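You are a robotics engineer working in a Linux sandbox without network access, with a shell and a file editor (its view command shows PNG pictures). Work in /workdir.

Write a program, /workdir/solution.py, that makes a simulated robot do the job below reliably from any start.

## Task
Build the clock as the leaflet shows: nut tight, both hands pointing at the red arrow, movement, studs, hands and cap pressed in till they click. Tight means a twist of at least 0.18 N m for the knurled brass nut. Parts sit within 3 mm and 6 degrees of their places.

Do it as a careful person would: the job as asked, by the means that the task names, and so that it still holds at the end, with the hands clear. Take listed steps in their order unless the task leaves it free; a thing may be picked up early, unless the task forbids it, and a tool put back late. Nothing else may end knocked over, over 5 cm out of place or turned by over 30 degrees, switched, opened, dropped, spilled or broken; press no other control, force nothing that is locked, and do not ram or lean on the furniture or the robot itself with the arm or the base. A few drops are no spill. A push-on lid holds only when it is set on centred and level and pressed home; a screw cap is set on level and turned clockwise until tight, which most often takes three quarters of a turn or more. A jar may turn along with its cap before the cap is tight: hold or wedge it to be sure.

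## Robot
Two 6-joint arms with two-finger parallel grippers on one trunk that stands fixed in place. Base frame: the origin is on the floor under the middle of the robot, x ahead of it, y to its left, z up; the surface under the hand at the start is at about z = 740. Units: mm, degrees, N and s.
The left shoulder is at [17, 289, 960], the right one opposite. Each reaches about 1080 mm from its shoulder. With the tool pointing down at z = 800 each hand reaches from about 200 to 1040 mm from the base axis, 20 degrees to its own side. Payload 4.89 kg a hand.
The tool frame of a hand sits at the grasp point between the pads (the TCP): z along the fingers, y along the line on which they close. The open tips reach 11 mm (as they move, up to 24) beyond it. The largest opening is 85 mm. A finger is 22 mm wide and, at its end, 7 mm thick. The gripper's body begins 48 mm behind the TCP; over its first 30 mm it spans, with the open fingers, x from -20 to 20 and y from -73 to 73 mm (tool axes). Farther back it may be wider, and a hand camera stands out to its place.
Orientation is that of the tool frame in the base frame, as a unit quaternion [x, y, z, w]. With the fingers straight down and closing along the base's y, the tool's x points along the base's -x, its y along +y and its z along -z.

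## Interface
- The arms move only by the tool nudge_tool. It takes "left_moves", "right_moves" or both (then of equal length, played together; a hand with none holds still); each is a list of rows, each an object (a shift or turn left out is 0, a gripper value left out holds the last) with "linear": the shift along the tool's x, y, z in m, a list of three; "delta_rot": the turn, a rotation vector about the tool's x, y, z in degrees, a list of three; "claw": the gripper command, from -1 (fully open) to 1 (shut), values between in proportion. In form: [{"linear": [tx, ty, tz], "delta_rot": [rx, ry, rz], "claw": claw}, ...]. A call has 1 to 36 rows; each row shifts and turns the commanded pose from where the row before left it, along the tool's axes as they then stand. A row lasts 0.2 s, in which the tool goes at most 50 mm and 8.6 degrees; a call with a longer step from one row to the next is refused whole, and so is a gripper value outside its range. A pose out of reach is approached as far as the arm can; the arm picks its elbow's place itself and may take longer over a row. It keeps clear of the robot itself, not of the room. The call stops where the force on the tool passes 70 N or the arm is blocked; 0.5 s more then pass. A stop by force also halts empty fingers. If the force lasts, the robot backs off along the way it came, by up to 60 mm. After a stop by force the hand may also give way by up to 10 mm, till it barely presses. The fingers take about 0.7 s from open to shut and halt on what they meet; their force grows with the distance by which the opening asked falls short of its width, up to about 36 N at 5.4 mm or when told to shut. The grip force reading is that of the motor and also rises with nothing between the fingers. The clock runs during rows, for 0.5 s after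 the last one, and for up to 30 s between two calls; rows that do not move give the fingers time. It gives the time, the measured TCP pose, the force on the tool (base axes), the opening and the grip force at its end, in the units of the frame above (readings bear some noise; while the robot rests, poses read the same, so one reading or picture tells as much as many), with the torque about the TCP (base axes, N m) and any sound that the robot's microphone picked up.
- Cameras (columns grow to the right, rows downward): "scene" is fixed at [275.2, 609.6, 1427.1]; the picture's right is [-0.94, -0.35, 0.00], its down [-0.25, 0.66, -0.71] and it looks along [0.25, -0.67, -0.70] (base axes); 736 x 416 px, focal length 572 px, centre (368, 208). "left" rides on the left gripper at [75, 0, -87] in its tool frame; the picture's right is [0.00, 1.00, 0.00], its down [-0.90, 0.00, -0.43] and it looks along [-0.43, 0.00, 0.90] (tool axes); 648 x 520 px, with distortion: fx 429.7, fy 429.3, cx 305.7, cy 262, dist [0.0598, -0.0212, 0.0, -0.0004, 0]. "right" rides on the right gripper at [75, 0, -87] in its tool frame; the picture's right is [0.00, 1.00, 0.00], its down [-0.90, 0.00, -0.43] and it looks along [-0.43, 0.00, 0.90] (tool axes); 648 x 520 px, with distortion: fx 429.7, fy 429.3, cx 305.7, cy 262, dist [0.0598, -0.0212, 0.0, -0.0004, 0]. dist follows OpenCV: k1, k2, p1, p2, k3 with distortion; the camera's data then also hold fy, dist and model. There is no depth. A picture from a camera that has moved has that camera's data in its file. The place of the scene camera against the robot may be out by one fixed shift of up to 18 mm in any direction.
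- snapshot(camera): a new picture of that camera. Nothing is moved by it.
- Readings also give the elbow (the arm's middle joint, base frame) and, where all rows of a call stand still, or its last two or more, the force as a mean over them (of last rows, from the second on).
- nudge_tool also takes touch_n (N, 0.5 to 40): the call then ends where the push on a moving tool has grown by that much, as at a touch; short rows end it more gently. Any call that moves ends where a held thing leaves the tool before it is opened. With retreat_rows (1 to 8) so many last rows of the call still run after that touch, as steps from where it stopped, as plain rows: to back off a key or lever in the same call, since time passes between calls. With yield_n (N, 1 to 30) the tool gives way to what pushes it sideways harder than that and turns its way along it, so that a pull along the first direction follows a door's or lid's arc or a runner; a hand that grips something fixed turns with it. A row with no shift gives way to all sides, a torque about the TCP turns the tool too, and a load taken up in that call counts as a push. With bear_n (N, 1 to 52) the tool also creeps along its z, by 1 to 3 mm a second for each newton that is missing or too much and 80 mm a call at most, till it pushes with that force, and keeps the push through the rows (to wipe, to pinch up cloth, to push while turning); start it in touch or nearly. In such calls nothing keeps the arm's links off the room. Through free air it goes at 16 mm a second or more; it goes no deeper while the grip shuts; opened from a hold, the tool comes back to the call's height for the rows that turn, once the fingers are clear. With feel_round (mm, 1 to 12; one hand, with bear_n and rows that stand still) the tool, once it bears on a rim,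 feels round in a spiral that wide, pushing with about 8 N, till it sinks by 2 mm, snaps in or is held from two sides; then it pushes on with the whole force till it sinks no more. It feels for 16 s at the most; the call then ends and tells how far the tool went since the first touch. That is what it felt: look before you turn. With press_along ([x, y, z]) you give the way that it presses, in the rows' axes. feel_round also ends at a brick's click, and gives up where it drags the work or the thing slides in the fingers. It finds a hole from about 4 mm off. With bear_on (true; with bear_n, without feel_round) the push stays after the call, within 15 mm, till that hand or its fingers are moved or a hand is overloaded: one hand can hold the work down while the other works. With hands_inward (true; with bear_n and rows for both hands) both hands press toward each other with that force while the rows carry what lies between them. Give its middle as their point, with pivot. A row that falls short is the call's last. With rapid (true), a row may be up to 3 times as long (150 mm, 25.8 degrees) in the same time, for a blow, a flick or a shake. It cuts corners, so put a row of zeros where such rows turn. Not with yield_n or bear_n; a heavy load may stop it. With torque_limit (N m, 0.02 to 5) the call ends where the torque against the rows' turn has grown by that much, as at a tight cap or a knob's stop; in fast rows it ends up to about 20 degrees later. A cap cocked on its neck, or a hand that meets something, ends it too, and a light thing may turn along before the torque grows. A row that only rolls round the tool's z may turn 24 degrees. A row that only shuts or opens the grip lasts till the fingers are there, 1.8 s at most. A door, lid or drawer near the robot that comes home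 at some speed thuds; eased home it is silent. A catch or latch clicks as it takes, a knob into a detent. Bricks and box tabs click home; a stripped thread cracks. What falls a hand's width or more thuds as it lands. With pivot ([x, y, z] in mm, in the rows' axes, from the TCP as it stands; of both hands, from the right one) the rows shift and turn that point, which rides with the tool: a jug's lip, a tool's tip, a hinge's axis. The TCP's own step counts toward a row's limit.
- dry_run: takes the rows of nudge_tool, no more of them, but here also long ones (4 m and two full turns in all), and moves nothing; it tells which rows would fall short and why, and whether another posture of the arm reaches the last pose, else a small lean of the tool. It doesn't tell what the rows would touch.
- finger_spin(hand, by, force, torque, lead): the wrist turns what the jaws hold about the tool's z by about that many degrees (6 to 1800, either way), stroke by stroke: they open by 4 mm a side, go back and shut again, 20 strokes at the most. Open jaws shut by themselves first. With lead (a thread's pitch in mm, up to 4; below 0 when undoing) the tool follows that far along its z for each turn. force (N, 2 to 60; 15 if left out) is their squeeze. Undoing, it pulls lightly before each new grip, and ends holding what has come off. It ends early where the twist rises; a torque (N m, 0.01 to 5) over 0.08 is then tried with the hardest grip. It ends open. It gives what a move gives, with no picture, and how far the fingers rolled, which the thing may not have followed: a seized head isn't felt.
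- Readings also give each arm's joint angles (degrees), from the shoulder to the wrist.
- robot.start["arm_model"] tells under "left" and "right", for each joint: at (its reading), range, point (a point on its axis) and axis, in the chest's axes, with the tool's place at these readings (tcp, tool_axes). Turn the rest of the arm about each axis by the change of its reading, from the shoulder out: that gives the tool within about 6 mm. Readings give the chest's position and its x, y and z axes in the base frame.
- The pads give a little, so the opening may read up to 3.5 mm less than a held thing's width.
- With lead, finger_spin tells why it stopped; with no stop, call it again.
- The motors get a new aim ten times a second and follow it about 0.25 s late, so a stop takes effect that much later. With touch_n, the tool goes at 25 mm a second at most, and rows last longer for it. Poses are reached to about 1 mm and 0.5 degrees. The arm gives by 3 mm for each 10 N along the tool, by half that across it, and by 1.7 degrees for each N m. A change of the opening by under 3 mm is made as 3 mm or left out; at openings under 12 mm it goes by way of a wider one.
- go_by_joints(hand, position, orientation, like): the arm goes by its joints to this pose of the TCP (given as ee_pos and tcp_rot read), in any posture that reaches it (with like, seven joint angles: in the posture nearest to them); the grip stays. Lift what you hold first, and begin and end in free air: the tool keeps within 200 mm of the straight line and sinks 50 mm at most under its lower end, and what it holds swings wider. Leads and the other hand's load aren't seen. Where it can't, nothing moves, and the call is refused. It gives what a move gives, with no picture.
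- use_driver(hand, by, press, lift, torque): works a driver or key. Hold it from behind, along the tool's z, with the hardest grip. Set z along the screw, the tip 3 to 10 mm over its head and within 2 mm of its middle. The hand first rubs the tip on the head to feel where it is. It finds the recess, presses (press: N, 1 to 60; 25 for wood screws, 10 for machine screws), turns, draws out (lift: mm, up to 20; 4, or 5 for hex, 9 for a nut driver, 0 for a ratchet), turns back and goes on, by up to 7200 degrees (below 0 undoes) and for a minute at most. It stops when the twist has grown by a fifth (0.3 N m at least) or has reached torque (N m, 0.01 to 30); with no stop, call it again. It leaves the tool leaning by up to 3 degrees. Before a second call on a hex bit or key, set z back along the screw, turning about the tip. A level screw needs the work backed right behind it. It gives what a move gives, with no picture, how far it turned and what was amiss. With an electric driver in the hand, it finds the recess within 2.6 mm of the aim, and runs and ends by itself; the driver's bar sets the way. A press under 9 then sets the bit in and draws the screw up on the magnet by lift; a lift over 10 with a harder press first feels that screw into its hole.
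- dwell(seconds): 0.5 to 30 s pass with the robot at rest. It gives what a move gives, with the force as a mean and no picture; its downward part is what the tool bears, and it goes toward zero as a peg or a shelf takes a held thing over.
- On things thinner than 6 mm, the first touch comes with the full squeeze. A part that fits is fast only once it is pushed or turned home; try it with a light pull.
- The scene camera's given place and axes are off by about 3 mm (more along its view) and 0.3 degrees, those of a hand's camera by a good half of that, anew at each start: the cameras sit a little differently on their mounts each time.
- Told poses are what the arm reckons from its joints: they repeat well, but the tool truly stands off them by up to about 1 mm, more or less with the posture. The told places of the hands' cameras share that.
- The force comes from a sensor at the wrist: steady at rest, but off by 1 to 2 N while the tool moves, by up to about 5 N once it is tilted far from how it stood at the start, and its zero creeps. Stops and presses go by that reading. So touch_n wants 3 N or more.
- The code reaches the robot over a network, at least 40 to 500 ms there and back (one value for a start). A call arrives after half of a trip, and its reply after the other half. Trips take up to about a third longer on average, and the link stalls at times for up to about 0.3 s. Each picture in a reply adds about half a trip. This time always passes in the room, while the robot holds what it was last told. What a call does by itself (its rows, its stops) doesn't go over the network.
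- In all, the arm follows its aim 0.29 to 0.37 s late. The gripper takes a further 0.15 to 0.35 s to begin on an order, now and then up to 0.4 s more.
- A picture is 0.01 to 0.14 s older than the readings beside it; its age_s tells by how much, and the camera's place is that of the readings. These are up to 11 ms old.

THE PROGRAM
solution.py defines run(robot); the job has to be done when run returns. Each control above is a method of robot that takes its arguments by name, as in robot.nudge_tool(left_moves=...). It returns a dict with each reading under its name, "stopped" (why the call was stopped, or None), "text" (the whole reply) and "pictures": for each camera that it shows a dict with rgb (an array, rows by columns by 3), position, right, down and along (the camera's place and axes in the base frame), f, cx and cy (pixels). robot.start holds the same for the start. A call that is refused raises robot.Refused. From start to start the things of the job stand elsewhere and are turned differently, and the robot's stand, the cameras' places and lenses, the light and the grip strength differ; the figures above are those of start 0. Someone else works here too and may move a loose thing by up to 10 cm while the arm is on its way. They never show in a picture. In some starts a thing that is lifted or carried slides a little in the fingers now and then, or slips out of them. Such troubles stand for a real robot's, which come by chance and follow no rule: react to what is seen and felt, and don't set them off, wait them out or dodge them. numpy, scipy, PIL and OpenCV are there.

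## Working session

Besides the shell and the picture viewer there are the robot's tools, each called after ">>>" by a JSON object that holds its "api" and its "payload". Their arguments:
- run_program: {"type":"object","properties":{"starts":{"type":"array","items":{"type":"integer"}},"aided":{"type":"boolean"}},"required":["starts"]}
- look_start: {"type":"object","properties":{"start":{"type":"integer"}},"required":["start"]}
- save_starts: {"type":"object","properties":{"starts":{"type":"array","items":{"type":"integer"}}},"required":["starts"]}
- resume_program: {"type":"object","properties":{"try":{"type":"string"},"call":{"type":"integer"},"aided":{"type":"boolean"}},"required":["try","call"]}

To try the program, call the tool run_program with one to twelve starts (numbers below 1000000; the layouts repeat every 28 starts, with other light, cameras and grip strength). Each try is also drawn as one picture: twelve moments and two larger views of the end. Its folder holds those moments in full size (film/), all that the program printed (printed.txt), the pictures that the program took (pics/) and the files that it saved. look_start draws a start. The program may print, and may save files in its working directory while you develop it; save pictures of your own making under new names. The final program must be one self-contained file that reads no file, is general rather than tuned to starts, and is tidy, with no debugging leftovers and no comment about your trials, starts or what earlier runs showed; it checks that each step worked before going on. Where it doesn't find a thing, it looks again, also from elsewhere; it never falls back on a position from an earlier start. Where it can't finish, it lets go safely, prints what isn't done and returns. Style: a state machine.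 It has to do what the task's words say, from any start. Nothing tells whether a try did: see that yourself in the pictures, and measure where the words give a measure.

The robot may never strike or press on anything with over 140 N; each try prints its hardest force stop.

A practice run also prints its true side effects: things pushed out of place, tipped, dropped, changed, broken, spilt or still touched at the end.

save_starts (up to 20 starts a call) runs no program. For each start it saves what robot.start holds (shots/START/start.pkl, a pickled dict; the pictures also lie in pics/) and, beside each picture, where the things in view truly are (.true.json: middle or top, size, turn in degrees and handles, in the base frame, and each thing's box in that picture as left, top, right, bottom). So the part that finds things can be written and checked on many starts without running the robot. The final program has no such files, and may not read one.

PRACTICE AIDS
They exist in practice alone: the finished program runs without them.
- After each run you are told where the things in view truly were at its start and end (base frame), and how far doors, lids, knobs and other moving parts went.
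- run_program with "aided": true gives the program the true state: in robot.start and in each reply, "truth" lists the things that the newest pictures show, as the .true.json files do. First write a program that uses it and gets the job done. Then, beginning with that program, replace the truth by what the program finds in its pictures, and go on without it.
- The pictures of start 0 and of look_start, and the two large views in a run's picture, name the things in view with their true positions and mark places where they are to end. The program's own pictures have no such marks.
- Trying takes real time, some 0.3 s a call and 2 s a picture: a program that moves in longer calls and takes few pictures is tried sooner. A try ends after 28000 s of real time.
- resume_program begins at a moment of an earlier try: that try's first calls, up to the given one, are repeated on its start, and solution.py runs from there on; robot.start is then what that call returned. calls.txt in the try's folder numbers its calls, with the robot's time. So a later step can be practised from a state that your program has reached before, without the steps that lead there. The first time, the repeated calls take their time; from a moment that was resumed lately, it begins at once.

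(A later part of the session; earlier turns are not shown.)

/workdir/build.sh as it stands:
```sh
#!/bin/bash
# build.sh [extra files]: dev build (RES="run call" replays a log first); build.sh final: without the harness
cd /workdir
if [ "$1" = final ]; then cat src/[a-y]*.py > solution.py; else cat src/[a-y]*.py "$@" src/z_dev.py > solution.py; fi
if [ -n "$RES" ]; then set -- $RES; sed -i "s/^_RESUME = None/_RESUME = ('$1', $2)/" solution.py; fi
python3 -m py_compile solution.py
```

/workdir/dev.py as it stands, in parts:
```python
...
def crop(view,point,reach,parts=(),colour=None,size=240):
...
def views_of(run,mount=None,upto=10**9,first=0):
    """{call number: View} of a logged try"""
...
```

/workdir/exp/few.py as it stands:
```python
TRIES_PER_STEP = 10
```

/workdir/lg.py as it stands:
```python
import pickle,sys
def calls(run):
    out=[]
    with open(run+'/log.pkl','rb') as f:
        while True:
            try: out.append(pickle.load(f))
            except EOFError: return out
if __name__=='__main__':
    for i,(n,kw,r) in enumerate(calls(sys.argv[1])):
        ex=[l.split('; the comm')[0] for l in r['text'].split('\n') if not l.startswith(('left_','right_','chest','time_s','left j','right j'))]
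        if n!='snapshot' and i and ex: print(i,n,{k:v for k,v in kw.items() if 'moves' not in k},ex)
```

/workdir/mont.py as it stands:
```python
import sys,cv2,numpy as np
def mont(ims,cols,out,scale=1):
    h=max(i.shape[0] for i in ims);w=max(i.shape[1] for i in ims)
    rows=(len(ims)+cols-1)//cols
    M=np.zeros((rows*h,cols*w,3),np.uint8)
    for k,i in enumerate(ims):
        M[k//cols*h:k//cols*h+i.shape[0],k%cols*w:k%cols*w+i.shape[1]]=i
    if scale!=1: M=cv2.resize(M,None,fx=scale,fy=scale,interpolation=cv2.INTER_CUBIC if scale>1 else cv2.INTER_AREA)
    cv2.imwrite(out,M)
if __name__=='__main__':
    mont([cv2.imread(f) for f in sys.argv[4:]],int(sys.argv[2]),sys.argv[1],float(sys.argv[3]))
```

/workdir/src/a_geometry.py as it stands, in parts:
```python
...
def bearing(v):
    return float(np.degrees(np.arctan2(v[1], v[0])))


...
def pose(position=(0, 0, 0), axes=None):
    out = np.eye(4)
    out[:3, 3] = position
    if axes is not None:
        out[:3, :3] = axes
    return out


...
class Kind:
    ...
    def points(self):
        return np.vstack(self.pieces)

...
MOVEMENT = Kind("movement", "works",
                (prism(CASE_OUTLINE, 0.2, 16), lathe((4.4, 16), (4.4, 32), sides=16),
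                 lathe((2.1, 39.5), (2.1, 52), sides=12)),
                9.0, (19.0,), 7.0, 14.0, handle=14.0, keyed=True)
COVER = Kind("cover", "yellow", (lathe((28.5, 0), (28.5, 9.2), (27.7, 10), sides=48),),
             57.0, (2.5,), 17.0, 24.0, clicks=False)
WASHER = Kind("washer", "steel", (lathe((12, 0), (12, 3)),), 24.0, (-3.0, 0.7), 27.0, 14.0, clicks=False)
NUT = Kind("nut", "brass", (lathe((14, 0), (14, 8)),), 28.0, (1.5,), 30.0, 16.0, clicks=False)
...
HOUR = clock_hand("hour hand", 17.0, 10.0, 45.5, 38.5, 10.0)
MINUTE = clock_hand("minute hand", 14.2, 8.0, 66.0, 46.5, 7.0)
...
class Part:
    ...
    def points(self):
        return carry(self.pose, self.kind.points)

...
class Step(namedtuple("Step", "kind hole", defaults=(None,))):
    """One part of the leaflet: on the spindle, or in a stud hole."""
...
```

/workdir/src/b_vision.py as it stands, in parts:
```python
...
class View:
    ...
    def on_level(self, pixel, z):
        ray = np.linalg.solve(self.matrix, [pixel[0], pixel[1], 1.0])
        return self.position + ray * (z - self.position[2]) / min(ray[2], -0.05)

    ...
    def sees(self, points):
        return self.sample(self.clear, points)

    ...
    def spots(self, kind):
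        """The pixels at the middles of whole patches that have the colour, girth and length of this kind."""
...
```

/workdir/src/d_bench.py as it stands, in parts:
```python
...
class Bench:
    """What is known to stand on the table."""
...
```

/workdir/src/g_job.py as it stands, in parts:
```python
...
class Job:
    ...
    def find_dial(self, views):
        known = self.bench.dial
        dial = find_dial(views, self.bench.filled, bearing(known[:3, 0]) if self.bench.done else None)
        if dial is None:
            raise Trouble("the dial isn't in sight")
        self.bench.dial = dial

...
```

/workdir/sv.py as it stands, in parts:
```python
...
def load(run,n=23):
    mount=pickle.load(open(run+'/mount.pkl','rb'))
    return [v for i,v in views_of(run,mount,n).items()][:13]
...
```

>>> {"api": "run_program", "payload": {"starts": [0,1,2,4,7,9,11,13], "aided": true}}

```text
start 0: the program ran to its end; ended at 608 s after 249 calls; force stops 0; side effects: none; picture: runs/036_start0/film.png
truly, at the start (base frame, mm): marbled clock dial middle [656.0, -22.0, 748.0], turned 179.0 degrees; yellow centre cover middle [690.0, 269.0, 745.0], turned 112.0 degrees; steel washer middle [709.0, -291.0, 758.0], turned -80.0 degrees; small orange stud middle [473.0, 234.0, 748.0], turned -94.0 degrees; large teal stud middle [454.0, 76.0, 750.0], turned -92.0 degrees; small orange stud middle [496.0, 138.0, 748.0], turned 57.0 degrees; small orange stud middle [558.0, 288.0, 748.0], turned 142.0 degrees; small orange stud middle [625.0, 186.0, 748.0], turned 29.0 degrees; large teal stud middle [583.0, 138.0, 760.0], turned -90.0 degrees; small orange stud middle [436.0, -141.0, 750.0], turned 143.0 degrees; small orange stud middle [541.0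, -220.0, 760.0], turned -90.0 degrees; large teal stud middle [488.0, -285.0, 750.0], turned 53.0 degrees; large teal stud middle [583.0, -178.0, 760.0], turned -90.0 degrees; small orange stud middle [583.0, -220.0, 760.0], turned -90.0 degrees; small orange stud middle [616.0, -259.0, 748.0], turned -166.0 degrees; clock movement middle [723.0, 139.0, 758.0], turned -15.0 degrees
truly, at the end (base frame, mm): marbled clock dial middle [657.0, -22.0, 748.0], turned 179.0 degrees; yellow centre cover middle [656.0, -22.0, 762.0], turned 88.0 degrees; steel washer middle [715.0, -293.0, 759.0], turned -89.0 degrees; small orange stud middle [625.0, 186.0, 748.0], turned 29.0 degrees; small orange stud middle [436.0, -141.0, 750.0], turned 143.0 degrees; small orange stud middle [541.0, -220.0, 760.0], turned -90.0 degrees; large teal stud middle [488.0, -285.0, 750.0], turned 53.0 degrees; large teal stud middle [583.0, -178.0, 760.0], turned -90.0 degrees; small orange stud middle [583.0, -220.0, 760.0], turned -90.0 degrees; small orange stud middle [616.0, -259.0, 748.0], turned -166.0 degrees; clock movement middle [657.0, -22.0, 773.0], turned 180.0 degrees; knurled brass nut middle [403.0, -306.0, 744.0], turned 122.0 degrees; short hour hand middle [683.0, -192.0, 759.0], turned -80.0 degrees; long minute hand middle [701.0, -234.0, 759.0], turned -80.0 degrees; red end cap middle [678.0, -348.0, 746.0], turned 140.0 degrees; long white wall middle [620.0, 425.0, 774.0], turned -90.0 degrees
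real time 986 s, cpu 201 s

start 1: the program ran to its end; ended at 403 s after 145 calls; force stops 0; side effects: none; picture: runs/036_start1/film.png
truly, at the start (base frame, mm): marbled clock dial middle [572.0, 23.0, 748.0], turned -90.0 degrees; yellow centre cover middle [402.0, 67.0, 745.0], turned -56.0 degrees; steel washer middle [675.0, -215.0, 758.0], turned -90.0 degrees; small orange stud middle [488.0, 303.0, 748.0], turned -54.0 degrees; large teal stud middle [401.0, 192.0, 750.0], turned 75.0 degrees; small orange stud middle [362.0, 120.0, 748.0], turned -8.0 degrees; small orange stud middle [619.0, 260.0, 748.0], turned 116.0 degrees; small orange stud middle [583.0, 230.0, 760.0], turned -90.0 degrees; large teal stud middle [679.0, 161.0, 750.0], turned 72.0 degrees; small orange stud middle [474.0, -132.0, 748.0], turned 144.0 degrees; small orange stud middle [542.0, -167.0, 760.0], turned -81.0 degrees; large teal stud middle [481.0, -302.0, 750.0], turned 8.0 degrees; large teal stud middle [576.0, -118.0, 760.0], turned -81.0 degrees; small orange stud middle [583.0, -160.0, 760.0], turned -81.0 degrees; small orange stud middle [590.0, -201.0, 760.0], turned -81.0 degrees; clock movement middle [773.0, 185.0, 766.0], turned -69.0 degrees
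truly, at the end (base frame, mm): marbled clock dial middle [572.0, 23.0, 748.0], turned -90.0 degrees; yellow centre cover middle [402.0, 67.0, 745.0], turned -56.0 degrees; steel washer middle [675.0, -215.0, 758.0], turned -90.0 degrees; small orange stud middle [488.0, 303.0, 748.0], turned -54.0 degrees; large teal stud middle [401.0, 192.0, 750.0], turned 75.0 degrees; small orange stud middle [362.0, 120.0, 748.0], turned -8.0 degrees; small orange stud middle [619.0, 260.0, 748.0], turned 116.0 degrees; small orange stud middle [583.0, 230.0, 760.0], turned -90.0 degrees; large teal stud middle [679.0, 161.0, 750.0], turned 72.0 degrees; small orange stud middle [474.0, -132.0, 748.0], turned 144.0 degrees; small orange stud middle [542.0, -167.0, 760.0], turned -81.0 degrees; large teal stud middle [481.0, -302.0, 750.0], turned 8.0 degrees; large teal stud middle [576.0, -118.0, 760.0], turned -81.0 degrees; small orange stud middle [583.0, -160.0, 760.0], turned -81.0 degrees; small orange stud middle [590.0, -201.0, 760.0], turned -81.0 degrees; clock movement middle [616.0, 58.0, 782.0], turned -88.0 degrees
real time 833 s, cpu 237 s

start 2: the program ran to its end; ended at 828 s after 325 calls; force stops 0; side effects: none; picture: runs/036_start2/film.png
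truly, at the start (base frame, mm): marbled clock dial middle [702.0, -34.0, 748.0], turned -85.0 degrees; yellow centre cover middle [442.0, 274.0, 745.0], turned 109.0 degrees; steel washer middle [714.0, -294.0, 758.0], turned -90.0 degrees; small orange stud middle [480.0, 251.0, 748.0], turned -79.0 degrees; large teal stud middle [481.0, 118.0, 760.0], turned -106.0 degrees; small orange stud middle [449.0, 48.0, 748.0], turned -108.0 degrees; small orange stud middle [634.0, 196.0, 748.0], turned 150.0 degrees; small orange stud middle [521.0, 106.0, 760.0], turned -106.0 degrees; large teal stud middle [619.0, 145.0, 750.0], turned -51.0 degrees; small orange stud middle [495.0, -177.0, 748.0], turned -65.0 degrees; small orange stud middle [541.0, -220.0, 760.0], turned -90.0 degrees; large teal stud middle [579.0, -319.0, 750.0], turned -148.0 degrees; large teal stud middle [583.0, -178.0, 760.0], turned -90.0 degrees; small orange stud middle [618.0, -245.0, 748.0], turned 91.0 degrees; small orange stud middle [583.0, -262.0, 760.0], turned -90.0 degrees; clock movement middle [760.0, 190.0, 758.0], turned 66.0 degrees
truly, at the end (base frame, mm): marbled clock dial middle [699.0, -33.0, 748.0], turned -86.0 degrees; yellow centre cover middle [698.0, -33.0, 762.0], turned 92.0 degrees; small orange stud middle [482.0, 250.0, 748.0], turned 8.0 degrees; large teal stud middle [481.0, 118.0, 760.0], turned -106.0 degrees; small orange stud middle [449.0, 48.0, 748.0], turned -108.0 degrees; small orange stud middle [634.0, 196.0, 748.0], turned 150.0 degrees; small orange stud middle [521.0, 106.0, 760.0], turned -106.0 degrees; large teal stud middle [619.0, 145.0, 750.0], turned -51.0 degrees; small orange stud middle [495.0, -177.0, 748.0], turned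 -65.0 degrees; small orange stud middle [541.0, -220.0, 760.0], turned -90.0 degrees; large teal stud middle [579.0, -319.0, 750.0], turned -148.0 degrees; large teal stud middle [583.0, -178.0, 760.0], turned -90.0 degrees; small orange stud middle [618.0, -245.0, 748.0], turned 91.0 degrees; small orange stud middle [583.0, -262.0, 760.0], turned -90.0 degrees; clock movement middle [699.0, -33.0, 773.0], turned -86.0 degrees; knurled brass nut middle [626.0, -432.0, 744.0], turned 2.0 degrees
real time 1303 s, cpu 288 s

start 4: the program ran to its end; ended at 615 s after 269 calls; force stops 0; side effects: none; picture: runs/036_start4/film.png
truly, at the start (base frame, mm): marbled clock dial middle [634.0, 36.0, 748.0], turned -86.0 degrees; yellow centre cover middle [738.0, 285.0, 745.0], turned -94.0 degrees; steel washer middle [685.0, -234.0, 758.0], turned -95.0 degrees; small orange stud middle [551.0, 318.0, 748.0], turned -42.0 degrees; large teal stud middle [496.0, 264.0, 760.0], turned -119.0 degrees; small orange stud middle [498.0, 155.0, 748.0], turned 44.0 degrees; small orange stud middle [712.0, 293.0, 758.0], turned -130.0 degrees; small orange stud middle [568.0, 232.0, 748.0], turned -164.0 degrees; large teal stud middle [633.0, 219.0, 750.0], turned 44.0 degrees; small orange stud middle [539.0, -115.0, 748.0], turned -143.0 degrees; small orange stud middle [487.0, -191.0, 748.0], turned 91.0 degrees; large teal stud middle [562.0, -281.0, 750.0], turned 178.0 degrees; large teal stud middle [598.0, -144.0, 760.0], turned -90.0 degrees; small orange stud middle [598.0, -186.0, 760.0], turned -90.0 degrees; small orange stud middle [599.0, -228.0, 760.0], turned -90.0 degrees; clock movement middle [716.0, 199.0, 758.0], turned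 0.0 degrees
truly, at the end (base frame, mm): marbled clock dial middle [634.0, 36.0, 748.0], turned -86.0 degrees; yellow centre cover middle [635.0, 36.0, 762.0], turned -102.0 degrees; steel washer middle [646.0, -39.0, 757.0], turned 128.0 degrees; small orange stud middle [551.0, 318.0, 748.0], turned -42.0 degrees; large teal stud middle [496.0, 264.0, 760.0], turned -119.0 degrees; small orange stud middle [498.0, 155.0, 748.0], turned 44.0 degrees; small orange stud middle [697.0, 202.0, 748.0], turned -106.0 degrees; small orange stud middle [568.0, 232.0, 748.0], turned -164.0 degrees; large teal stud middle [633.0, 219.0, 750.0], turned 44.0 degrees; small orange stud middle [539.0, -115.0, 748.0], turned -143.0 degrees; small orange stud middle [471.0, -522.0, 748.0], turned -42.0 degrees; large teal stud middle [562.0, -281.0, 750.0], turned 178.0 degrees; small orange stud middle [599.0, -228.0, 760.0], turned -90.0 degrees; clock movement middle [634.0, 36.0, 773.0], turned -87.0 degrees; knurled brass nut middle [480.0, -319.0, 744.0], turned 136.0 degrees; short hour hand middle [685.0, -131.0, 759.0], turned -95.0 degrees
real time 1032 s, cpu 212 s

start 7: the program ran to its end; ended at 455 s after 148 calls; force stops 0; side effects: none; picture: runs/036_start7/film.png
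truly, at the start (base frame, mm): marbled clock dial middle [695.0, -23.0, 748.0], turned 19.0 degrees; yellow centre cover middle [778.0, 255.0, 745.0], turned -178.0 degrees; steel washer middle [784.0, -287.0, 758.0], turned -90.0 degrees; small orange stud middle [645.0, 276.0, 748.0], turned 19.0 degrees; large teal stud middle [548.0, 133.0, 750.0], turned 2.0 degrees; small orange stud middle [596.0, 147.0, 748.0], turned -52.0 degrees; small orange stud middle [676.0, 240.0, 760.0], turned -92.0 degrees; small orange stud middle [675.0, 198.0, 760.0], turned -92.0 degrees; large teal stud middle [674.0, 156.0, 760.0], turned -92.0 degrees; small orange stud middle [588.0, -174.0, 748.0], turned 111.0 degrees; small orange stud middle [607.0, -231.0, 748.0], turned 57.0 degrees; large teal stud middle [566.0, -321.0, 750.0], turned 27.0 degrees; large teal stud middle [683.0, -178.0, 760.0], turned -90.0 degrees; small orange stud middle [683.0, -220.0, 760.0], turned -90.0 degrees; small orange stud middle [659.0, -341.0, 750.0], turned -142.0 degrees; clock movement middle [764.0, 149.0, 766.0], turned -67.0 degrees
truly, at the end (base frame, mm): marbled clock dial middle [695.0, -23.0, 748.0], turned 19.0 degrees; yellow centre cover middle [778.0, 255.0, 745.0], turned -178.0 degrees; steel washer middle [784.0, -287.0, 758.0], turned -90.0 degrees; small orange stud middle [645.0, 276.0, 748.0], turned 19.0 degrees; large teal stud middle [548.0, 133.0, 750.0], turned 2.0 degrees; small orange stud middle [596.0, 147.0, 748.0], turned -52.0 degrees; small orange stud middle [676.0, 240.0, 760.0], turned -92.0 degrees; small orange stud middle [675.0, 198.0, 760.0], turned -92.0 degrees; large teal stud middle [674.0, 156.0, 760.0], turned -92.0 degrees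; small orange stud middle [588.0, -174.0, 748.0], turned 111.0 degrees; small orange stud middle [607.0, -231.0, 748.0], turned 57.0 degrees; large teal stud middle [566.0, -321.0, 750.0], turned 27.0 degrees; large teal stud middle [683.0, -178.0, 760.0], turned -90.0 degrees; small orange stud middle [683.0, -220.0, 760.0], turned -90.0 degrees; small orange stud middle [659.0, -341.0, 750.0], turned -142.0 degrees; clock movement middle [773.0, 148.0, 752.0], turned -26.0 degrees
real time 865 s, cpu 220 s

start 9: the program ran to its end; ended at 987 s after 421 calls; force stops 0; side effects: none; picture: runs/036_start9/film.png
truly, at the start (base frame, mm): marbled clock dial middle [741.0, 36.0, 748.0], turned 86.0 degrees; yellow centre cover middle [774.0, 321.0, 745.0], turned -81.0 degrees; steel washer middle [776.0, -227.0, 758.0], turned -96.0 degrees; small orange stud middle [629.0, 272.0, 760.0], turned -89.0 degrees; large teal stud middle [630.0, 230.0, 760.0], turned -89.0 degrees; small orange stud middle [570.0, 194.0, 748.0], turned 61.0 degrees; small orange stud middle [752.0, 313.0, 758.0], turned 14.0 degrees; small orange stud middle [720.0, 226.0, 748.0], turned 157.0 degrees; large teal stud middle [755.0, 181.0, 750.0], turned -137.0 degrees; small orange stud middle [595.0, -116.0, 748.0], turned 58.0 degrees; small orange stud middle [599.0, -190.0, 748.0], turned -169.0 degrees; large teal stud middle [589.0, -241.0, 750.0], turned -83.0 degrees; large teal stud middle [694.0, -109.0, 760.0], turned -91.0 degrees; small orange stud middle [693.0, -151.0, 760.0], turned -91.0 degrees; small orange stud middle [705.0, -269.0, 750.0], turned 39.0 degrees; clock movement middle [818.0, 205.0, 758.0], turned -88.0 degrees
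truly, at the end (base frame, mm): marbled clock dial middle [728.0, 36.0, 748.0], turned 86.0 degrees; yellow centre cover middle [728.0, 37.0, 762.0], turned -25.0 degrees; small orange stud middle [629.0, 272.0, 760.0], turned -89.0 degrees; large teal stud middle [630.0, 230.0, 760.0], turned -89.0 degrees; small orange stud middle [570.0, 194.0, 748.0], turned 61.0 degrees; small orange stud middle [578.0, 102.0, 748.0], turned 33.0 degrees; small orange stud middle [720.0, 226.0, 748.0], turned 157.0 degrees; large teal stud middle [755.0, 181.0, 750.0], turned -137.0 degrees; small orange stud middle [595.0, -116.0, 748.0], turned 58.0 degrees; small orange stud middle [599.0, -190.0, 748.0], turned -169.0 degrees; large teal stud middle [589.0, -241.0, 750.0], turned -83.0 degrees; large teal stud middle [694.0, -109.0, 760.0], turned -91.0 degrees; small orange stud middle [693.0, -151.0, 760.0], turned -91.0 degrees; small orange stud middle [705.0, -269.0, 750.0], turned 39.0 degrees; clock movement middle [728.0, 36.0, 773.0], turned 88.0 degrees; knurled brass nut middle [728.0, 36.0, 774.0], turned 91.0 degrees
real time 1387 s, cpu 202 s

start 11: the program ran to its end; ended at 451 s after 153 calls; force stops 0; side effects: none; picture: runs/036_start11/film.png
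truly, at the start (base frame, mm): marbled clock dial middle [589.0, -16.0, 748.0], turned 85.0 degrees; yellow centre cover middle [750.0, 37.0, 745.0], turned -139.0 degrees; steel washer middle [788.0, -293.0, 758.0], turned -98.0 degrees; small orange stud middle [525.0, 207.0, 748.0], turned -79.0 degrees; large teal stud middle [589.0, 187.0, 760.0], turned -77.0 degrees; small orange stud middle [526.0, 156.0, 748.0], turned 92.0 degrees; small orange stud middle [658.0, 297.0, 748.0], turned -66.0 degrees; small orange stud middle [663.0, 199.0, 748.0], turned -180.0 degrees; large teal stud middle [640.0, 156.0, 760.0], turned -77.0 degrees; small orange stud middle [600.0, -167.0, 748.0], turned 67.0 degrees; small orange stud middle [522.0, -232.0, 750.0], turned -146.0 degrees; large teal stud middle [567.0, -298.0, 759.0], turned -5.0 degrees; large teal stud middle [666.0, -186.0, 750.0], turned -96.0 degrees; small orange stud middle [670.0, -226.0, 748.0], turned 106.0 degrees; small orange stud middle [666.0, -279.0, 750.0], turned 105.0 degrees; clock movement middle [733.0, 191.0, 766.0], turned -85.0 degrees
truly, at the end (base frame, mm): marbled clock dial middle [589.0, -16.0, 748.0], turned 85.0 degrees; yellow centre cover middle [752.0, 36.0, 745.0], turned -139.0 degrees; steel washer middle [788.0, -293.0, 758.0], turned -98.0 degrees; small orange stud middle [525.0, 207.0, 748.0], turned -79.0 degrees; large teal stud middle [589.0, 187.0, 760.0], turned -77.0 degrees; small orange stud middle [526.0, 156.0, 748.0], turned 92.0 degrees; small orange stud middle [658.0, 297.0, 748.0], turned -66.0 degrees; small orange stud middle [663.0, 199.0, 748.0], turned -180.0 degrees; large teal stud middle [640.0, 156.0, 760.0], turned -77.0 degrees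; small orange stud middle [600.0, -167.0, 748.0], turned 67.0 degrees; small orange stud middle [522.0, -232.0, 750.0], turned -146.0 degrees; large teal stud middle [567.0, -298.0, 759.0], turned -5.0 degrees; large teal stud middle [666.0, -186.0, 750.0], turned -96.0 degrees; small orange stud middle [670.0, -226.0, 748.0], turned 106.0 degrees; small orange stud middle [666.0, -279.0, 750.0], turned 105.0 degrees; clock movement middle [738.0, 67.0, 756.0], turned -104.0 degrees
real time 817 s, cpu 201 s

start 13: the program ran to its end; ended at 396 s after 155 calls; force stops 0; side effects: none; picture: runs/036_start13/film.png
truly, at the start (base frame, mm): marbled clock dial middle [804.0, -40.0, 748.0], turned 179.0 degrees; yellow centre cover middle [802.0, 235.0, 745.0], turned 134.0 degrees; steel washer middle [785.0, -330.0, 758.0], turned -104.0 degrees; small orange stud middle [639.0, 280.0, 748.0], turned 161.0 degrees; large teal stud middle [517.0, 108.0, 750.0], turned 161.0 degrees; small orange stud middle [588.0, 141.0, 748.0], turned 97.0 degrees; small orange stud middle [668.0, 259.0, 748.0], turned 120.0 degrees; small orange stud middle [722.0, 168.0, 748.0], turned -59.0 degrees; large teal stud middle [683.0, 138.0, 760.0], turned -90.0 degrees; small orange stud middle [572.0, -188.0, 750.0], turned 175.0 degrees; small orange stud middle [625.0, -263.0, 760.0], turned -88.0 degrees; large teal stud middle [535.0, -151.0, 750.0], turned 168.0 degrees; large teal stud middle [661.0, -77.0, 750.0], turned 70.0 degrees; small orange stud middle [667.0, -262.0, 760.0], turned -88.0 degrees; small orange stud middle [668.0, -304.0, 760.0], turned -88.0 degrees; clock movement middle [654.0, 24.0, 758.0], turned -46.0 degrees
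truly, at the end (base frame, mm): marbled clock dial middle [804.0, -40.0, 748.0], turned 178.0 degrees; yellow centre cover middle [802.0, 235.0, 745.0], turned 134.0 degrees; steel washer middle [785.0, -330.0, 758.0], turned -104.0 degrees; small orange stud middle [639.0, 280.0, 748.0], turned 161.0 degrees; large teal stud middle [517.0, 108.0, 750.0], turned 161.0 degrees; small orange stud middle [588.0, 141.0, 748.0], turned 97.0 degrees; small orange stud middle [668.0, 259.0, 748.0], turned 120.0 degrees; small orange stud middle [722.0, 168.0, 748.0], turned -59.0 degrees; large teal stud middle [683.0, 138.0, 760.0], turned -90.0 degrees; small orange stud middle [572.0, -188.0, 750.0], turned 175.0 degrees; small orange stud middle [625.0, -263.0, 760.0], turned -88.0 degrees; large teal stud middle [535.0, -151.0, 750.0], turned 168.0 degrees; large teal stud middle [620.0, -60.0, 750.0], turned 70.0 degrees; small orange stud middle [667.0, -262.0, 760.0], turned -88.0 degrees; small orange stud middle [668.0, -304.0, 760.0], turned -88.0 degrees; clock movement middle [709.0, -104.0, 752.0], turned 54.0 degrees
real time 774 s, cpu 184 s
```

```bash
cd /workdir && for s in 0 1 2 4 7 9 11 13; do echo "== $s"; grep -v "^\[[0-9]*\]    [a-z]\|^\[[0-9]*\]     \|^\[[0-9]*\] [A-Z_]* " runs/036_start$s/notes.txt | cut -c1-110 | uniq -f1 -c | sed 's/^ *//' ; done
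```

```text
== 0
1 [52] movement: it slipped out of the fingers
1 [101] cover: it slipped out of the fingers
1 [148] washer: it slipped out of the fingers
1 [168] washer: the washer isn't where it was seen
1 [189] washer: the finger tips find its seat -3 mm off its height
1 [210] washer: the washer isn't where it was seen
1 [232] washer: the finger tips find its seat -3 mm off its height
1 [248] Not done: washer, nut, teal stud at 12 o'clock, teal stud at 3 o'clock, teal stud at 6 o'clock, teal stu
== 1
1 [42] movement: it slipped out of the fingers
4 [65] movement: the movement isn't where it was seen
1 [144] Not done: movement, cover, washer, nut, teal stud at 12 o'clock, teal stud at 3 o'clock, teal stud at 6 
== 2
1 [52] movement: it slipped out of the fingers
1 [74] movement: the movement isn't where it was seen
1 [120] movement: it doesn't go into its seat
1 [173] cover: it slipped out of the fingers
1 [220] washer: it slipped out of the fingers
1 [245] washer: the fingers closed to 0 mm, not to 24 mm
3 [267] washer: the washer isn't where it was seen
1 [324] Not done: washer, nut, teal stud at 12 o'clock, teal stud at 3 o'clock, teal stud at 6 o'clock, teal stu
== 4
1 [52] movement: it slipped out of the fingers
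1 [115] cover: it slipped out of the fingers
1 [162] washer: it slipped out of the fingers
1 [187] washer: the fingers closed to 0 mm, not to 24 mm
1 [210] washer: the finger tips find its seat -4 mm off its height
1 [231] washer: the finger tips find its seat -3 mm off its height
1 [252] washer: the finger tips find its seat -4 mm off its height
1 [268] Not done: washer, nut, teal stud at 12 o'clock, teal stud at 3 o'clock, teal stud at 6 o'clock, teal stu
== 7
1 [42] movement: it slipped out of the fingers
1 [66] movement: the finger tips find its seat -4 mm off its height
3 [88] movement: the movement isn't where it was seen
1 [147] Not done: movement, cover, washer, nut, teal stud at 12 o'clock, teal stud at 3 o'clock, teal stud at 6 
== 9
1 [52] movement: it slipped out of the fingers
1 [127] cover: it slipped out of the fingers
1 [175] washer: it slipped out of the fingers
1 [220] nut: it slipped out of the fingers
1 [320] hour hand: it slipped out of the fingers
4 [341] hour hand: the finger tips find its seat -4 mm off its height
1 [420] Not done: teal stud at 12 o'clock, teal stud at 3 o'clock, teal stud at 6 o'clock, teal stud at 9 o'cloc
== 11
1 [42] movement: it slipped out of the fingers
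1 [66] movement: the finger tips find its seat -4 mm off its height
1 [89] movement: the finger tips find its seat -3 mm off its height
1 [112] movement: the finger tips find its seat -4 mm off its height
1 [135] movement: the finger tips find its seat -5 mm off its height
1 [152] Not done: movement, cover, washer, nut, teal stud at 12 o'clock, teal stud at 3 o'clock, teal stud at 6 
== 13
1 [52] movement: it slipped out of the fingers
1 [74] movement: the movement isn't where it was seen
2 [110] movement: the finger tips find its seat -4 mm off its height
1 [153] movement: the movement isn't where it was seen
1 [153] Not done: movement, cover, washer, nut, teal stud at 12 o'clock, teal stud at 3 o'clock, teal stud at 6 
```

```bash
cd /workdir && cat > dv.py <<'E'
# dv.py RUN:name ...: crops of the last survey views round the true place of a thing
from dev import *
ims=[]
for spec in sys.argv[1:]:
    run,name=spec.split(':')[:2]; upto=int((spec.split(':')+['1000000'])[2])
    L=calls('runs/'+run); tr=None
    for i,(n,k,r) in enumerate(L[:upto+1]):
        for t in r.get('truth') or []:
            if name in t['name']: tr=t; last=i
    del L
    V=views_of('runs/'+run,pickle.load(open(f'runs/{run}/mount.pkl','rb')),upto,last-22)
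    c=np.array(tr['centre']); print(spec,last,{k:v for k,v in tr.items() if k in('centre','yaw','tilt','size')})
    vs=sorted((v for i,v in V.items() if i>last-22 and v.sees(c)),key=lambda v:np.linalg.norm(v.position-c))[:3]
    row=[crop(v,c,60,size=200) for v in vs]; row+=[np.zeros((200,200,3),np.uint8)]*(3-len(row))
    cv2.putText(row[0],run[4:]+' '+name,(2,14),0,.45,(0,0,255),1); ims+=row
mont(ims,6,'v/m.png')
E
python3 dv.py 036_start0:washer 036_start1:movement 036_start2:washer 036_start4:washer 036_start7:movement 036_start9:hour 036_start11:movement 036_start13:movement; grep -h DROP runs/036_start*/notes.txt | tr '\n' ' '
```

```text
036_start0:washer 249 {'centre': [715.0, -293.0, 759.0], 'size': [24.0, 24.0, 3.0], 'yaw': -89.0, 'tilt': 55}
036_start1:movement 145 {'centre': [616.0, 58.0, 782.0], 'size': [36.0, 36.0, 52.0], 'yaw': -88.0, 'tilt': 0}
036_start2:washer 325 {'centre': [708.0, -135.0, 750.0], 'size': [24.0, 24.0, 3.0], 'yaw': -56.0, 'tilt': 47}
036_start4:washer 269 {'centre': [646.0, -39.0, 757.0], 'size': [24.0, 24.0, 3.0], 'yaw': 128.0, 'tilt': 180}
036_start7:movement 148 {'centre': [773.0, 148.0, 752.0], 'size': [36.0, 36.0, 52.0], 'yaw': -26.0, 'tilt': 114}
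[50]    DROP at row 8 of 14 [99]    DROP at row 6 of 9 [146]    DROP at row 1 of 8 [40]    DROP at row 6 of 10 [40]    DROP at row 9 of 27 [50]    DROP at row 9 of 14 [50]    DROP at row 17 of 25 [171]    DROP at row 2 of 11 [218]    DROP at row 5 of 8 [50]    DROP at row 2 of 25 [113]    DROP at row 5 of 8 [160]    DROP at row 4 of 8 [40]    DROP at row 6 of 15 [50]    DROP at row 4 of 8 [125]    DROP at row 6 of 9 [173]    DROP at row 1 of 8 [218]    DROP at row 3 of 12 [318]    DROP at row 21 of 24 Traceback (most recent call last):
  File "/workdir/dv.py", line 12, in <module>
    c=np.array(tr['centre']); print(spec,last,{k:v for k,v in tr.items() if k in('centre','yaw','tilt','size')})
               ~~^^^^^^^^^^
TypeError: 'NoneType' object is not subscriptable
```

View /workdir/v/m.png

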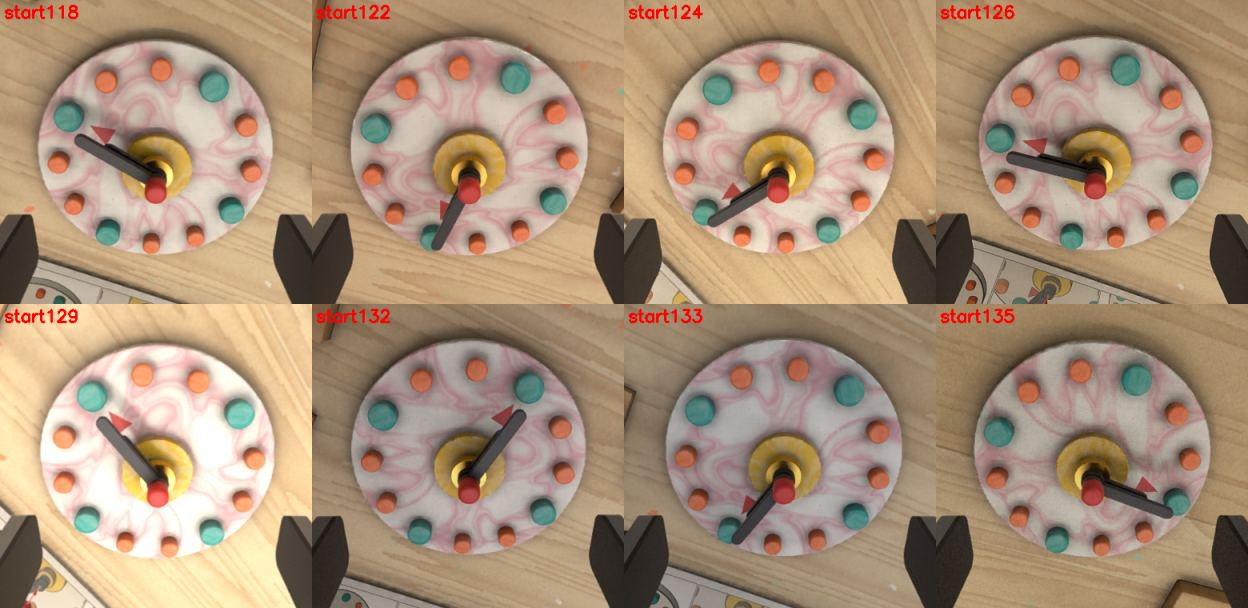

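```bash
cd /workdir && sed -i 's/    del L/    if tr is None: tr={"centre":json.loads(spec.split(":")[3])}; last=min(upto,len(L)-1)\n    del L/' dv.py && sed -n '/\[318\]/,/\[345\]/p' runs/036_start9/notes.txt | cut -c1-330; python3 dv.py 036_start0:washer 036_start1:movement 036_start2:washer 036_start4:washer 036_start7:movement "036_start9:hour:336:[728,36,760]" 036_start11:movement 036_start13:movement
```

```text
[318] SET_IN hour hand t774
[318]    DROP at row 21 of 24
[320] hour hand: it slipped out of the fingers
[320] RECOVER hour hand t783
[320] SURVEY hour hand t783
[336]    take_stock dial [728.   36.4 738.8] b176.4 racks 2 rest True n=15 tea(694,-109,24 t0 m0.07) tea(589,-241,14 t0 m0.10) tea(629,231,24 t0 m0.13) tea(755,182,14 t0 m0.14) ora(692,-151,24 t0 m0.03) ora(628,273,24 t0 m0.04) ora(597,-113,8 t92 m0.05) ora(705,-269,6 t180 m0.07) ora(597,-187,8 t92 m0.07) ora(715,228,8 t92 m0.11
[336]    errand None
[336] PRESS hour hand t809
[338]    locate_dial True [728.2  35.8 739.9] b176.4
[340]    touch 4N -0.2 
[340]    feel_top -4.15
[341] hour hand: the finger tips find its seat -4 mm off its height
[341] RECOVER hour hand t825
[341] SURVEY hour hand t825
[357]    take_stock dial [728.2  36.5 738.9] b176.4 racks 2 rest True n=15 tea(589,-241,14 t0 m0.09) tea(755,182,14 t0 m0.11) tea(629,231,24 t0 m0.12) tea(693,-109,24 t0 m0.13) ora(628,273,24 t0 m0.04) ora(597,-113,8 t92 m0.05) ora(705,-269,6 t180 m0.05) ora(692,-151,24 t0 m0.07) ora(597,-187,8 t92 m0.07) ora(572,198,8 t92 m0.09
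[357]    errand None
[357] PRESS hour hand t849
[359]    locate_dial True [728.   35.8 739.9] b176.4
[361]    touch 4N 0.1 
[361]    feel_top -3.88
[362] hour hand: the finger tips find its seat -4 mm off its height
[362] RECOVER hour hand t866
[362] SURVEY hour hand t866
[378]    take_stock dial [727.8  36.6 739. ] b176.4 racks 2 rest True n=15 tea(589,-241,14 t0 m0.07) tea(693,-109,24 t0 m0.11) tea(755,182,14 t0 m0.11) tea(629,231,24 t0 m0.12) ora(628,273,24 t0 m0.03) ora(597,-113,8 t92 m0.04) ora(692,-151,24 t0 m0.06) ora(597,-187,8 t92 m0.06) ora(705,-269,6 t180 m0.07) ora(571,198,8 t92 m0.09
[378]    errand None
[378] PRESS hour hand t891
[380]    locate_dial True [728.3  36.  739.8] b176.4
[382]    touch 4N 0.2 
[382]    feel_top -3.76
[383] hour hand: the finger tips find its seat -4 mm off its height
[383] RECOVER hour hand t909
[383] SURVEY hour hand t909
[399]    take_stock dial [728.1  36.6 738.9] b176.4 racks 2 rest True n=15 tea(589,-241,14 t0 m0.08) tea(693,-108,24 t0 m0.09) tea(629,231,24 t0 m0.11) tea(755,182,14 t0 m0.12) ora(628,273,24 t0 m0.03) ora(692,-151,24 t0 m0.03) ora(597,-113,8 t92 m0.05) ora(705,-269,6 t180 m0.06) ora(597,-187,8 t92 m0.07) ora(581,100,8 t92 m0.08
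[399]    errand None
[399] PRESS hour hand t935
[401]    locate_dial True [728.   35.9 739.7] b176.4
[403]    touch 4N 0.0 
[403]    feel_top -3.98
[404] hour hand: the finger tips find its seat -4 mm off its height
[404] RECOVER hour hand t951
[404] SURVEY hour hand t951
[420]    take_stock dial [728.1  36.5 738.9] b176.4 racks 2 rest True n=15 tea(589,-241,14 t0 m0.09) tea(755,182,14 t0 m0.11) tea(694,-109,24 t0 m0.11) tea(629,231,24 t0 m0.12) ora(628,273,24 t0 m0.03) ora(597,-113,8 t92 m0.04) ora(705,-269,6 t180 m0.07) ora(692,-151,24 t0 m0.07) ora(597,-187,8 t92 m0.08) ora(572,198,8 t92 m0.08
[420] FINISH hour hand t976
[420] Not done: teal stud at 12 o'clock, teal stud at 3 o'clock, teal stud at 6 o'clock, teal stud at 9 o'clock, orange stud at 1 o'clock, orange stud at 2 o'clock, orange stud at 4 o'clock, orange stud at 5 o'clock, orange stud at 7 o'clock, orange stud at 8 o'clock, orange stud at 10 o'clock, orange stud at 11 o'clock, hour ha
036_start0:washer 249 {'centre': [715.0, -293.0, 759.0], 'size': [24.0, 24.0, 3.0], 'yaw': -89.0, 'tilt': 55}
036_start1:movement 145 {'centre': [616.0, 58.0, 782.0], 'size': [36.0, 36.0, 52.0], 'yaw': -88.0, 'tilt': 0}
036_start2:washer 325 {'centre': [708.0, -135.0, 750.0], 'size': [24.0, 24.0, 3.0], 'yaw': -56.0, 'tilt': 47}
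036_start4:washer 269 {'centre': [646.0, -39.0, 757.0], 'size': [24.0, 24.0, 3.0], 'yaw': 128.0, 'tilt': 180}
036_start7:movement 148 {'centre': [773.0, 148.0, 752.0], 'size': [36.0, 36.0, 52.0], 'yaw': -26.0, 'tilt': 114}
036_start9:hour:336:[728,36,760] 336 {'centre': [728, 36, 760]}
036_start11:movement 153 {'centre': [738.0, 67.0, 756.0], 'size': [36.0, 36.0, 52.0], 'yaw': -104.0, 'tilt': 98}
036_start13:movement 155 {'centre': [709.0, -104.0, 752.0], 'size': [36.0, 36.0, 52.0], 'yaw': 54.0, 'tilt': 114}
```

View /workdir/v/m.png

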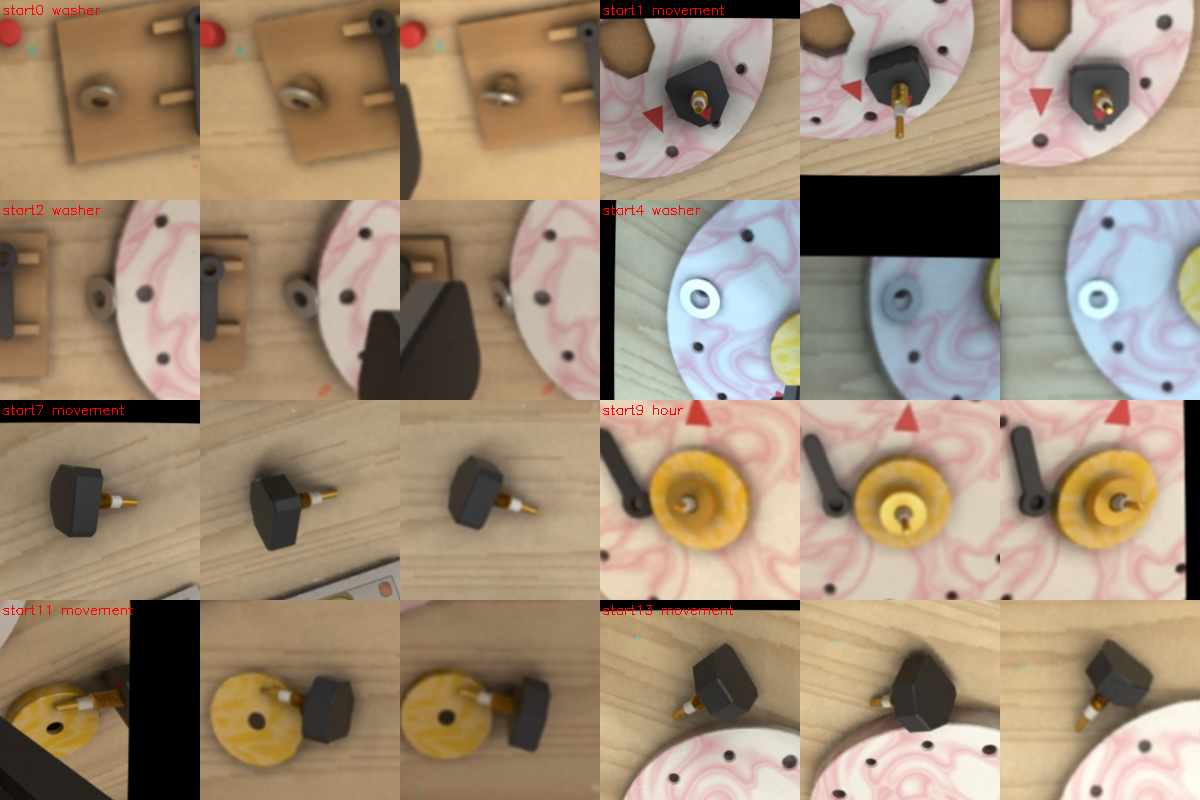

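```bash
cd /workdir
cp -r src src_035
cat > st.py <<'E'
from dev import *
def survey(run,end):
    "views of the survey that ends at call end, a bench with the dial"
    V=views_of('runs/'+run,pickle.load(open(f'runs/{run}/mount.pkl','rb')),end,end-16)
    vs=[v for i,v in V.items() if i>end-16][-9:]
    return vs
def bench_for(vs,done):
    b=Bench(); b.dial=find_dial(vs,[],None); b.done=[Step(k) for k in (MOVEMENT,COVER,WASHER,NUT,HOUR,MINUTE)[:done]]
    return b
def sh(x): return '%s(%s t%.0f b%.0f m%.2f)'%(x.kind.name[:4],((x.points.min(0)+x.points.max(0))/2).round(0),x.tilt,bearing(x.pose[:3,0] if x.kind.keyed and x.tilt<20 else x.axis),x.misfit)
def masks(vs,c,colour,out='v/m.png',reach=60):
    vs=sorted((v for v in vs if v.sees(np.array(c))),key=lambda v:np.linalg.norm(v.position-c))[:3]
    return [crop(v,np.array(c,float),reach,colour=colour,size=260) for v in vs]
E
grep -n "take_stock" runs/036_start{1,11,7,13,0,2,4}/notes.txt | sed 's/take_stock.*n=[0-9]* /: /' | awk '{printf "%s %s |", $1,$2; for(i=3;i<=NF;i++) if ($i ~ /^(mov|was)/) printf " %s %s %s",$i,$(i+1),$(i+2); print ""}' | cut -c6-150; sed -n '/\[42\]/,/\[70\]/p' runs/036_start1/notes.txt | cut -c1-150
```

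```text
036_start1/notes.txt:3:[30] : | mov(774,185,8 t0 m0.09) was(676,-215,18 t0 m0.08)
036_start1/notes.txt:17:[60] : | mov(616,59,25 t0 m0.12) was(676,-215,18 t0 m0.08)
036_start1/notes.txt:24:[81] : | mov(616,59,25 t0 m0.15) was(676,-214,19 t0 m0.10)
036_start1/notes.txt:31:[102] : | mov(616,59,25 t0 m0.10) was(676,-214,19 t0 m0.09)
036_start1/notes.txt:38:[123] : | mov(616,59,25 t0 m0.14) was(676,-214,18 t0 m0.08)
036_start1/notes.txt:45:[144] : | mov(616,59,25 t0 m0.13) was(675,-215,19 t0 m0.05)
036_start11/notes.txt:3:[30] : | mov(733,192,8 t0 m0.11) was(789,-294,18 t0 m0.02)
036_start11/notes.txt:17:[60] : | was(788,-294,18 t0 m0.02)
036_start11/notes.txt:26:[83] : | was(789,-294,18 t0 m0.04)
036_start11/notes.txt:35:[106] : | was(788,-294,19 t0 m0.01)
036_start11/notes.txt:44:[129] : | was(789,-294,18 t0 m0.04)
036_start11/notes.txt:53:[152] : | was(789,-294,18 t0 m0.02)
036_start7/notes.txt:3:[30] : | mov(764,149,8 t0 m0.17) was(784,-286,19 t0 m0.04)
036_start7/notes.txt:17:[60] : | was(784,-286,18 t0 m0.02)
036_start7/notes.txt:26:[83] : | mov(768,131,18 t90 m0.40) was(784,-286,19 t0 m0.01)
036_start7/notes.txt:33:[104] : | mov(769,134,8 t0 m0.39) was(784,-286,19 t0 m0.02)
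036_start7/notes.txt:40:[126] : | mov(767,133,19 t113 m0.27) was(784,-286,19 t0 m0.02)
036_start7/notes.txt:47:[147] : | mov(768,131,18 t90 m0.40) was(784,-286,19 t0 m0.01)
036_start13/notes.txt:3:[30] : | mov(638,32,18 t90 m0.32) was(783,-330,19 t0 m0.08)
036_start13/notes.txt:21:[70] : | mov(699,-95,8 t0 m0.40) was(988,-157,19 t0 m0.01)
036_start13/notes.txt:28:[91] : | mov(698,-94,18 t90 m0.38) was(989,-179,19 t0 m0.01)
036_start13/notes.txt:47:[127] : | mov(697,-96,18 t90 m0.43) was(989,-153,19 t0 m0.01)
036_start13/notes.txt:56:[149] : | mov(699,-95,8 t0 m0.41) was(989,-188,19 t0 m0.02)
036_start0/notes.txt:3:[30] : | mov(705,137,18 t90 m0.32) was(709,-291,19 t0 m0.02)
036_start0/notes.txt:21:[70] : | mov(618,-31,25 t0 m0.11) was(709,-290,18 t0 m0.06)
036_start0/notes.txt:51:[117] : | was(709,-290,18 t0 m0.05)
036_start0/notes.txt:80:[164] : | was(623,-56,18 t0 m0.44)
036_start0/notes.txt:87:[184] : |
036_start0/notes.txt:96:[205] : | was(507,549,19 t0 m0.01)
036_start0/notes.txt:103:[226] : |
036_start0/notes.txt:112:[248] : |
036_start2/notes.txt:3:[30] : | mov(757,172,18 t90 m0.28) was(713,-293,18 t0 m0.02)
036_start2/notes.txt:21:[70] : | mov(686,-37,24 t0 m0.37) was(713,-294,18 t0 m0.04)
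036_start2/notes.txt:28:[90] : | mov(687,-37,25 t0 m0.33) was(713,-294,18 t0 m0.02)
036_start2/notes.txt:57:[141] : | mov(497,-59,8 t0 m0.09) was(713,-294,19 t0 m0.04)
036_start2/notes.txt:88:[189] : | was(713,-294,18 t0 m0.06)
036_start2/notes.txt:117:[236] : | was(704,-124,18 t0 m0.04)
036_start2/notes.txt:129:[263] : | was(707,-142,19 t0 m0.49)
036_start2/notes.txt:136:[283] : | was(707,-141,19 t0 m0.49)
036_start2/notes.txt:143:[303] : | was(508,546,18 t0 m0.01)
036_start2/notes.txt:150:[324] : | was(731,-52,28 t0 m0.50)
036_start4/notes.txt:3:[30] : | mov(699,194,18 t90 m0.24) was(684,-234,19 t0 m0.09)
036_start4/notes.txt:21:[70] : | mov(500,-174,8 t0 m0.14) was(684,-233,19 t0 m0.16)
036_start4/notes.txt:61:[131] : | was(684,-234,19 t0 m0.14)
036_start4/notes.txt:90:[178] : | was(647,-42,19 t0 m0.03)
036_start4/notes.txt:102:[205] : | was(645,-39,18 t0 m0.03)
036_start4/notes.txt:111:[226] : | was(647,-38,17 t0 m0.22)
036_start4/notes.txt:120:[247] : | was(646,-38,19 t0 m0.16)
036_start4/notes.txt:129:[268] : | was(645,-39,19 t0 m0.07)
[42] movement: it slipped out of the fingers
[42] RECOVER movement t95
[44] SURVEY movement t98
[60]    take_stock dial [572.2  23.3 740.7] b0.5 racks 3 rest True n=19 cov(401,66,5 t0 m0.08) mov(616,59,25 t0 m0.12) tea(401,191,6 t180 m0.01) tea(6
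[60]    errand G(left SET_IN c0 open19 lean0 move([615.9  58.9 756.8] t0 b3 m0.12))
[60] LOOK movement t117
[65]    look_closer None
[65] movement: the movement isn't where it was seen
[65] RECOVER movement t156
[65] SURVEY movement t156
[81]    take_stock dial [572.4  23.4 740.9] b0.5 racks 2 rest True n=19 cov(402,67,5 t0 m0.08) mov(616,59,25 t0 m0.15) tea(401,190,6 t180 m0.03) tea(6
[81]    errand G(left SET_IN c0 open19 lean0 move([616.   59.2 756.8] t0 b3 m0.15))
[81] LOOK movement t182
[86]    look_closer None
[86] movement: the movement isn't where it was seen
[86] RECOVER movement t221
[86] SURVEY movement t221
[102]    take_stock dial [572.2  23.3 741.1] b0.4 racks 2 rest True n=19 cov(402,67,5 t0 m0.08) mov(616,59,25 t0 m0.10) tea(401,190,6 t180 m0.02) tea(
[102]    errand G(left SET_IN c0 open19 lean0 move([615.9  58.8 756.8] t0 b3 m0.10))
[102] LOOK movement t244
[107]    look_closer None
[107] movement: the movement isn't where it was seen
[107] RECOVER movement t283
[107] SURVEY movement t283
[123]    take_stock dial [572.2  23.4 740.9] b0.5 racks 2 rest True n=19 cov(402,66,5 t0 m0.08) mov(616,59,25 t0 m0.14) tea(401,191,6 t180 m0.01) tea(
[123]    errand G(left SET_IN c0 open19 lean0 move([615.6  58.9 756.9] t0 b3 m0.14))
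[123] LOOK movement t307
[128]    look_closer None
[128] movement: the movement isn't where it was seen
[128] RECOVER movement t345
[128] SURVEY movement t345
[144]    take_stock dial [572.4  23.4 740.9] b0.5 racks 2 rest True n=19 cov(402,67,5 t0 m0.09) mov(616,59,25 t0 m0.13) tea(401,190,6 t180 m0.03) tea(
[144] FINISH movement t370
[144] Not done: movement, cover, washer, nut, teal stud at 12 o'clock, teal stud at 3 o'clock, teal stud at 6 o'clock, teal stud at 9 o'clock, orange 
```

```bash
cd /workdir && cat > t.py <<'E'
from st import *
ims=[]
V=views_of('runs/036_start1',pickle.load(open('runs/036_start1/mount.pkl','rb')),65,60)
vs=[v for i,v in V.items() if i>60]
ims+=masks(vs,(616,58,765),'works',reach=75)+masks(vs,(616,58,765),'dark',reach=75)
print([list(v.spots(MOVEMENT)) for v in vs])
vs=survey('036_start11',60); ims+=masks(vs,(738,67,756),'works',reach=75)[:2]+masks(vs,(738,67,756),'dark',reach=75)[:2]
vs=survey('036_start9',336); ims+=masks(vs,(728,66,760),'dark',reach=75)[:2]; print([[v.on_level(p,760).round() for p in v.spots(HOUR)] for v in vs])
vs=survey('036_start13',70); ims+=masks(vs,(709,-104,752),'works',reach=75)[:2]
vs=survey('036_start0',164); ims+=masks(vs,(715,-293,759),'steel',reach=30)[:2]
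vs=survey('036_start2',263); ims+=masks(vs,(708,-135,750),'steel',reach=30)[:2]
mont(ims,4,'v/m.png')
E
python3 t.py
```

```text
[[array([293., 383.])], [array([288., 128.])]]
[[], [], [], [array([727.,  -4., 760.])], [], [], [array([723.,  -3., 760.])], [array([727.,  -3., 760.])], [array([728.,  -2., 760.])]]
```

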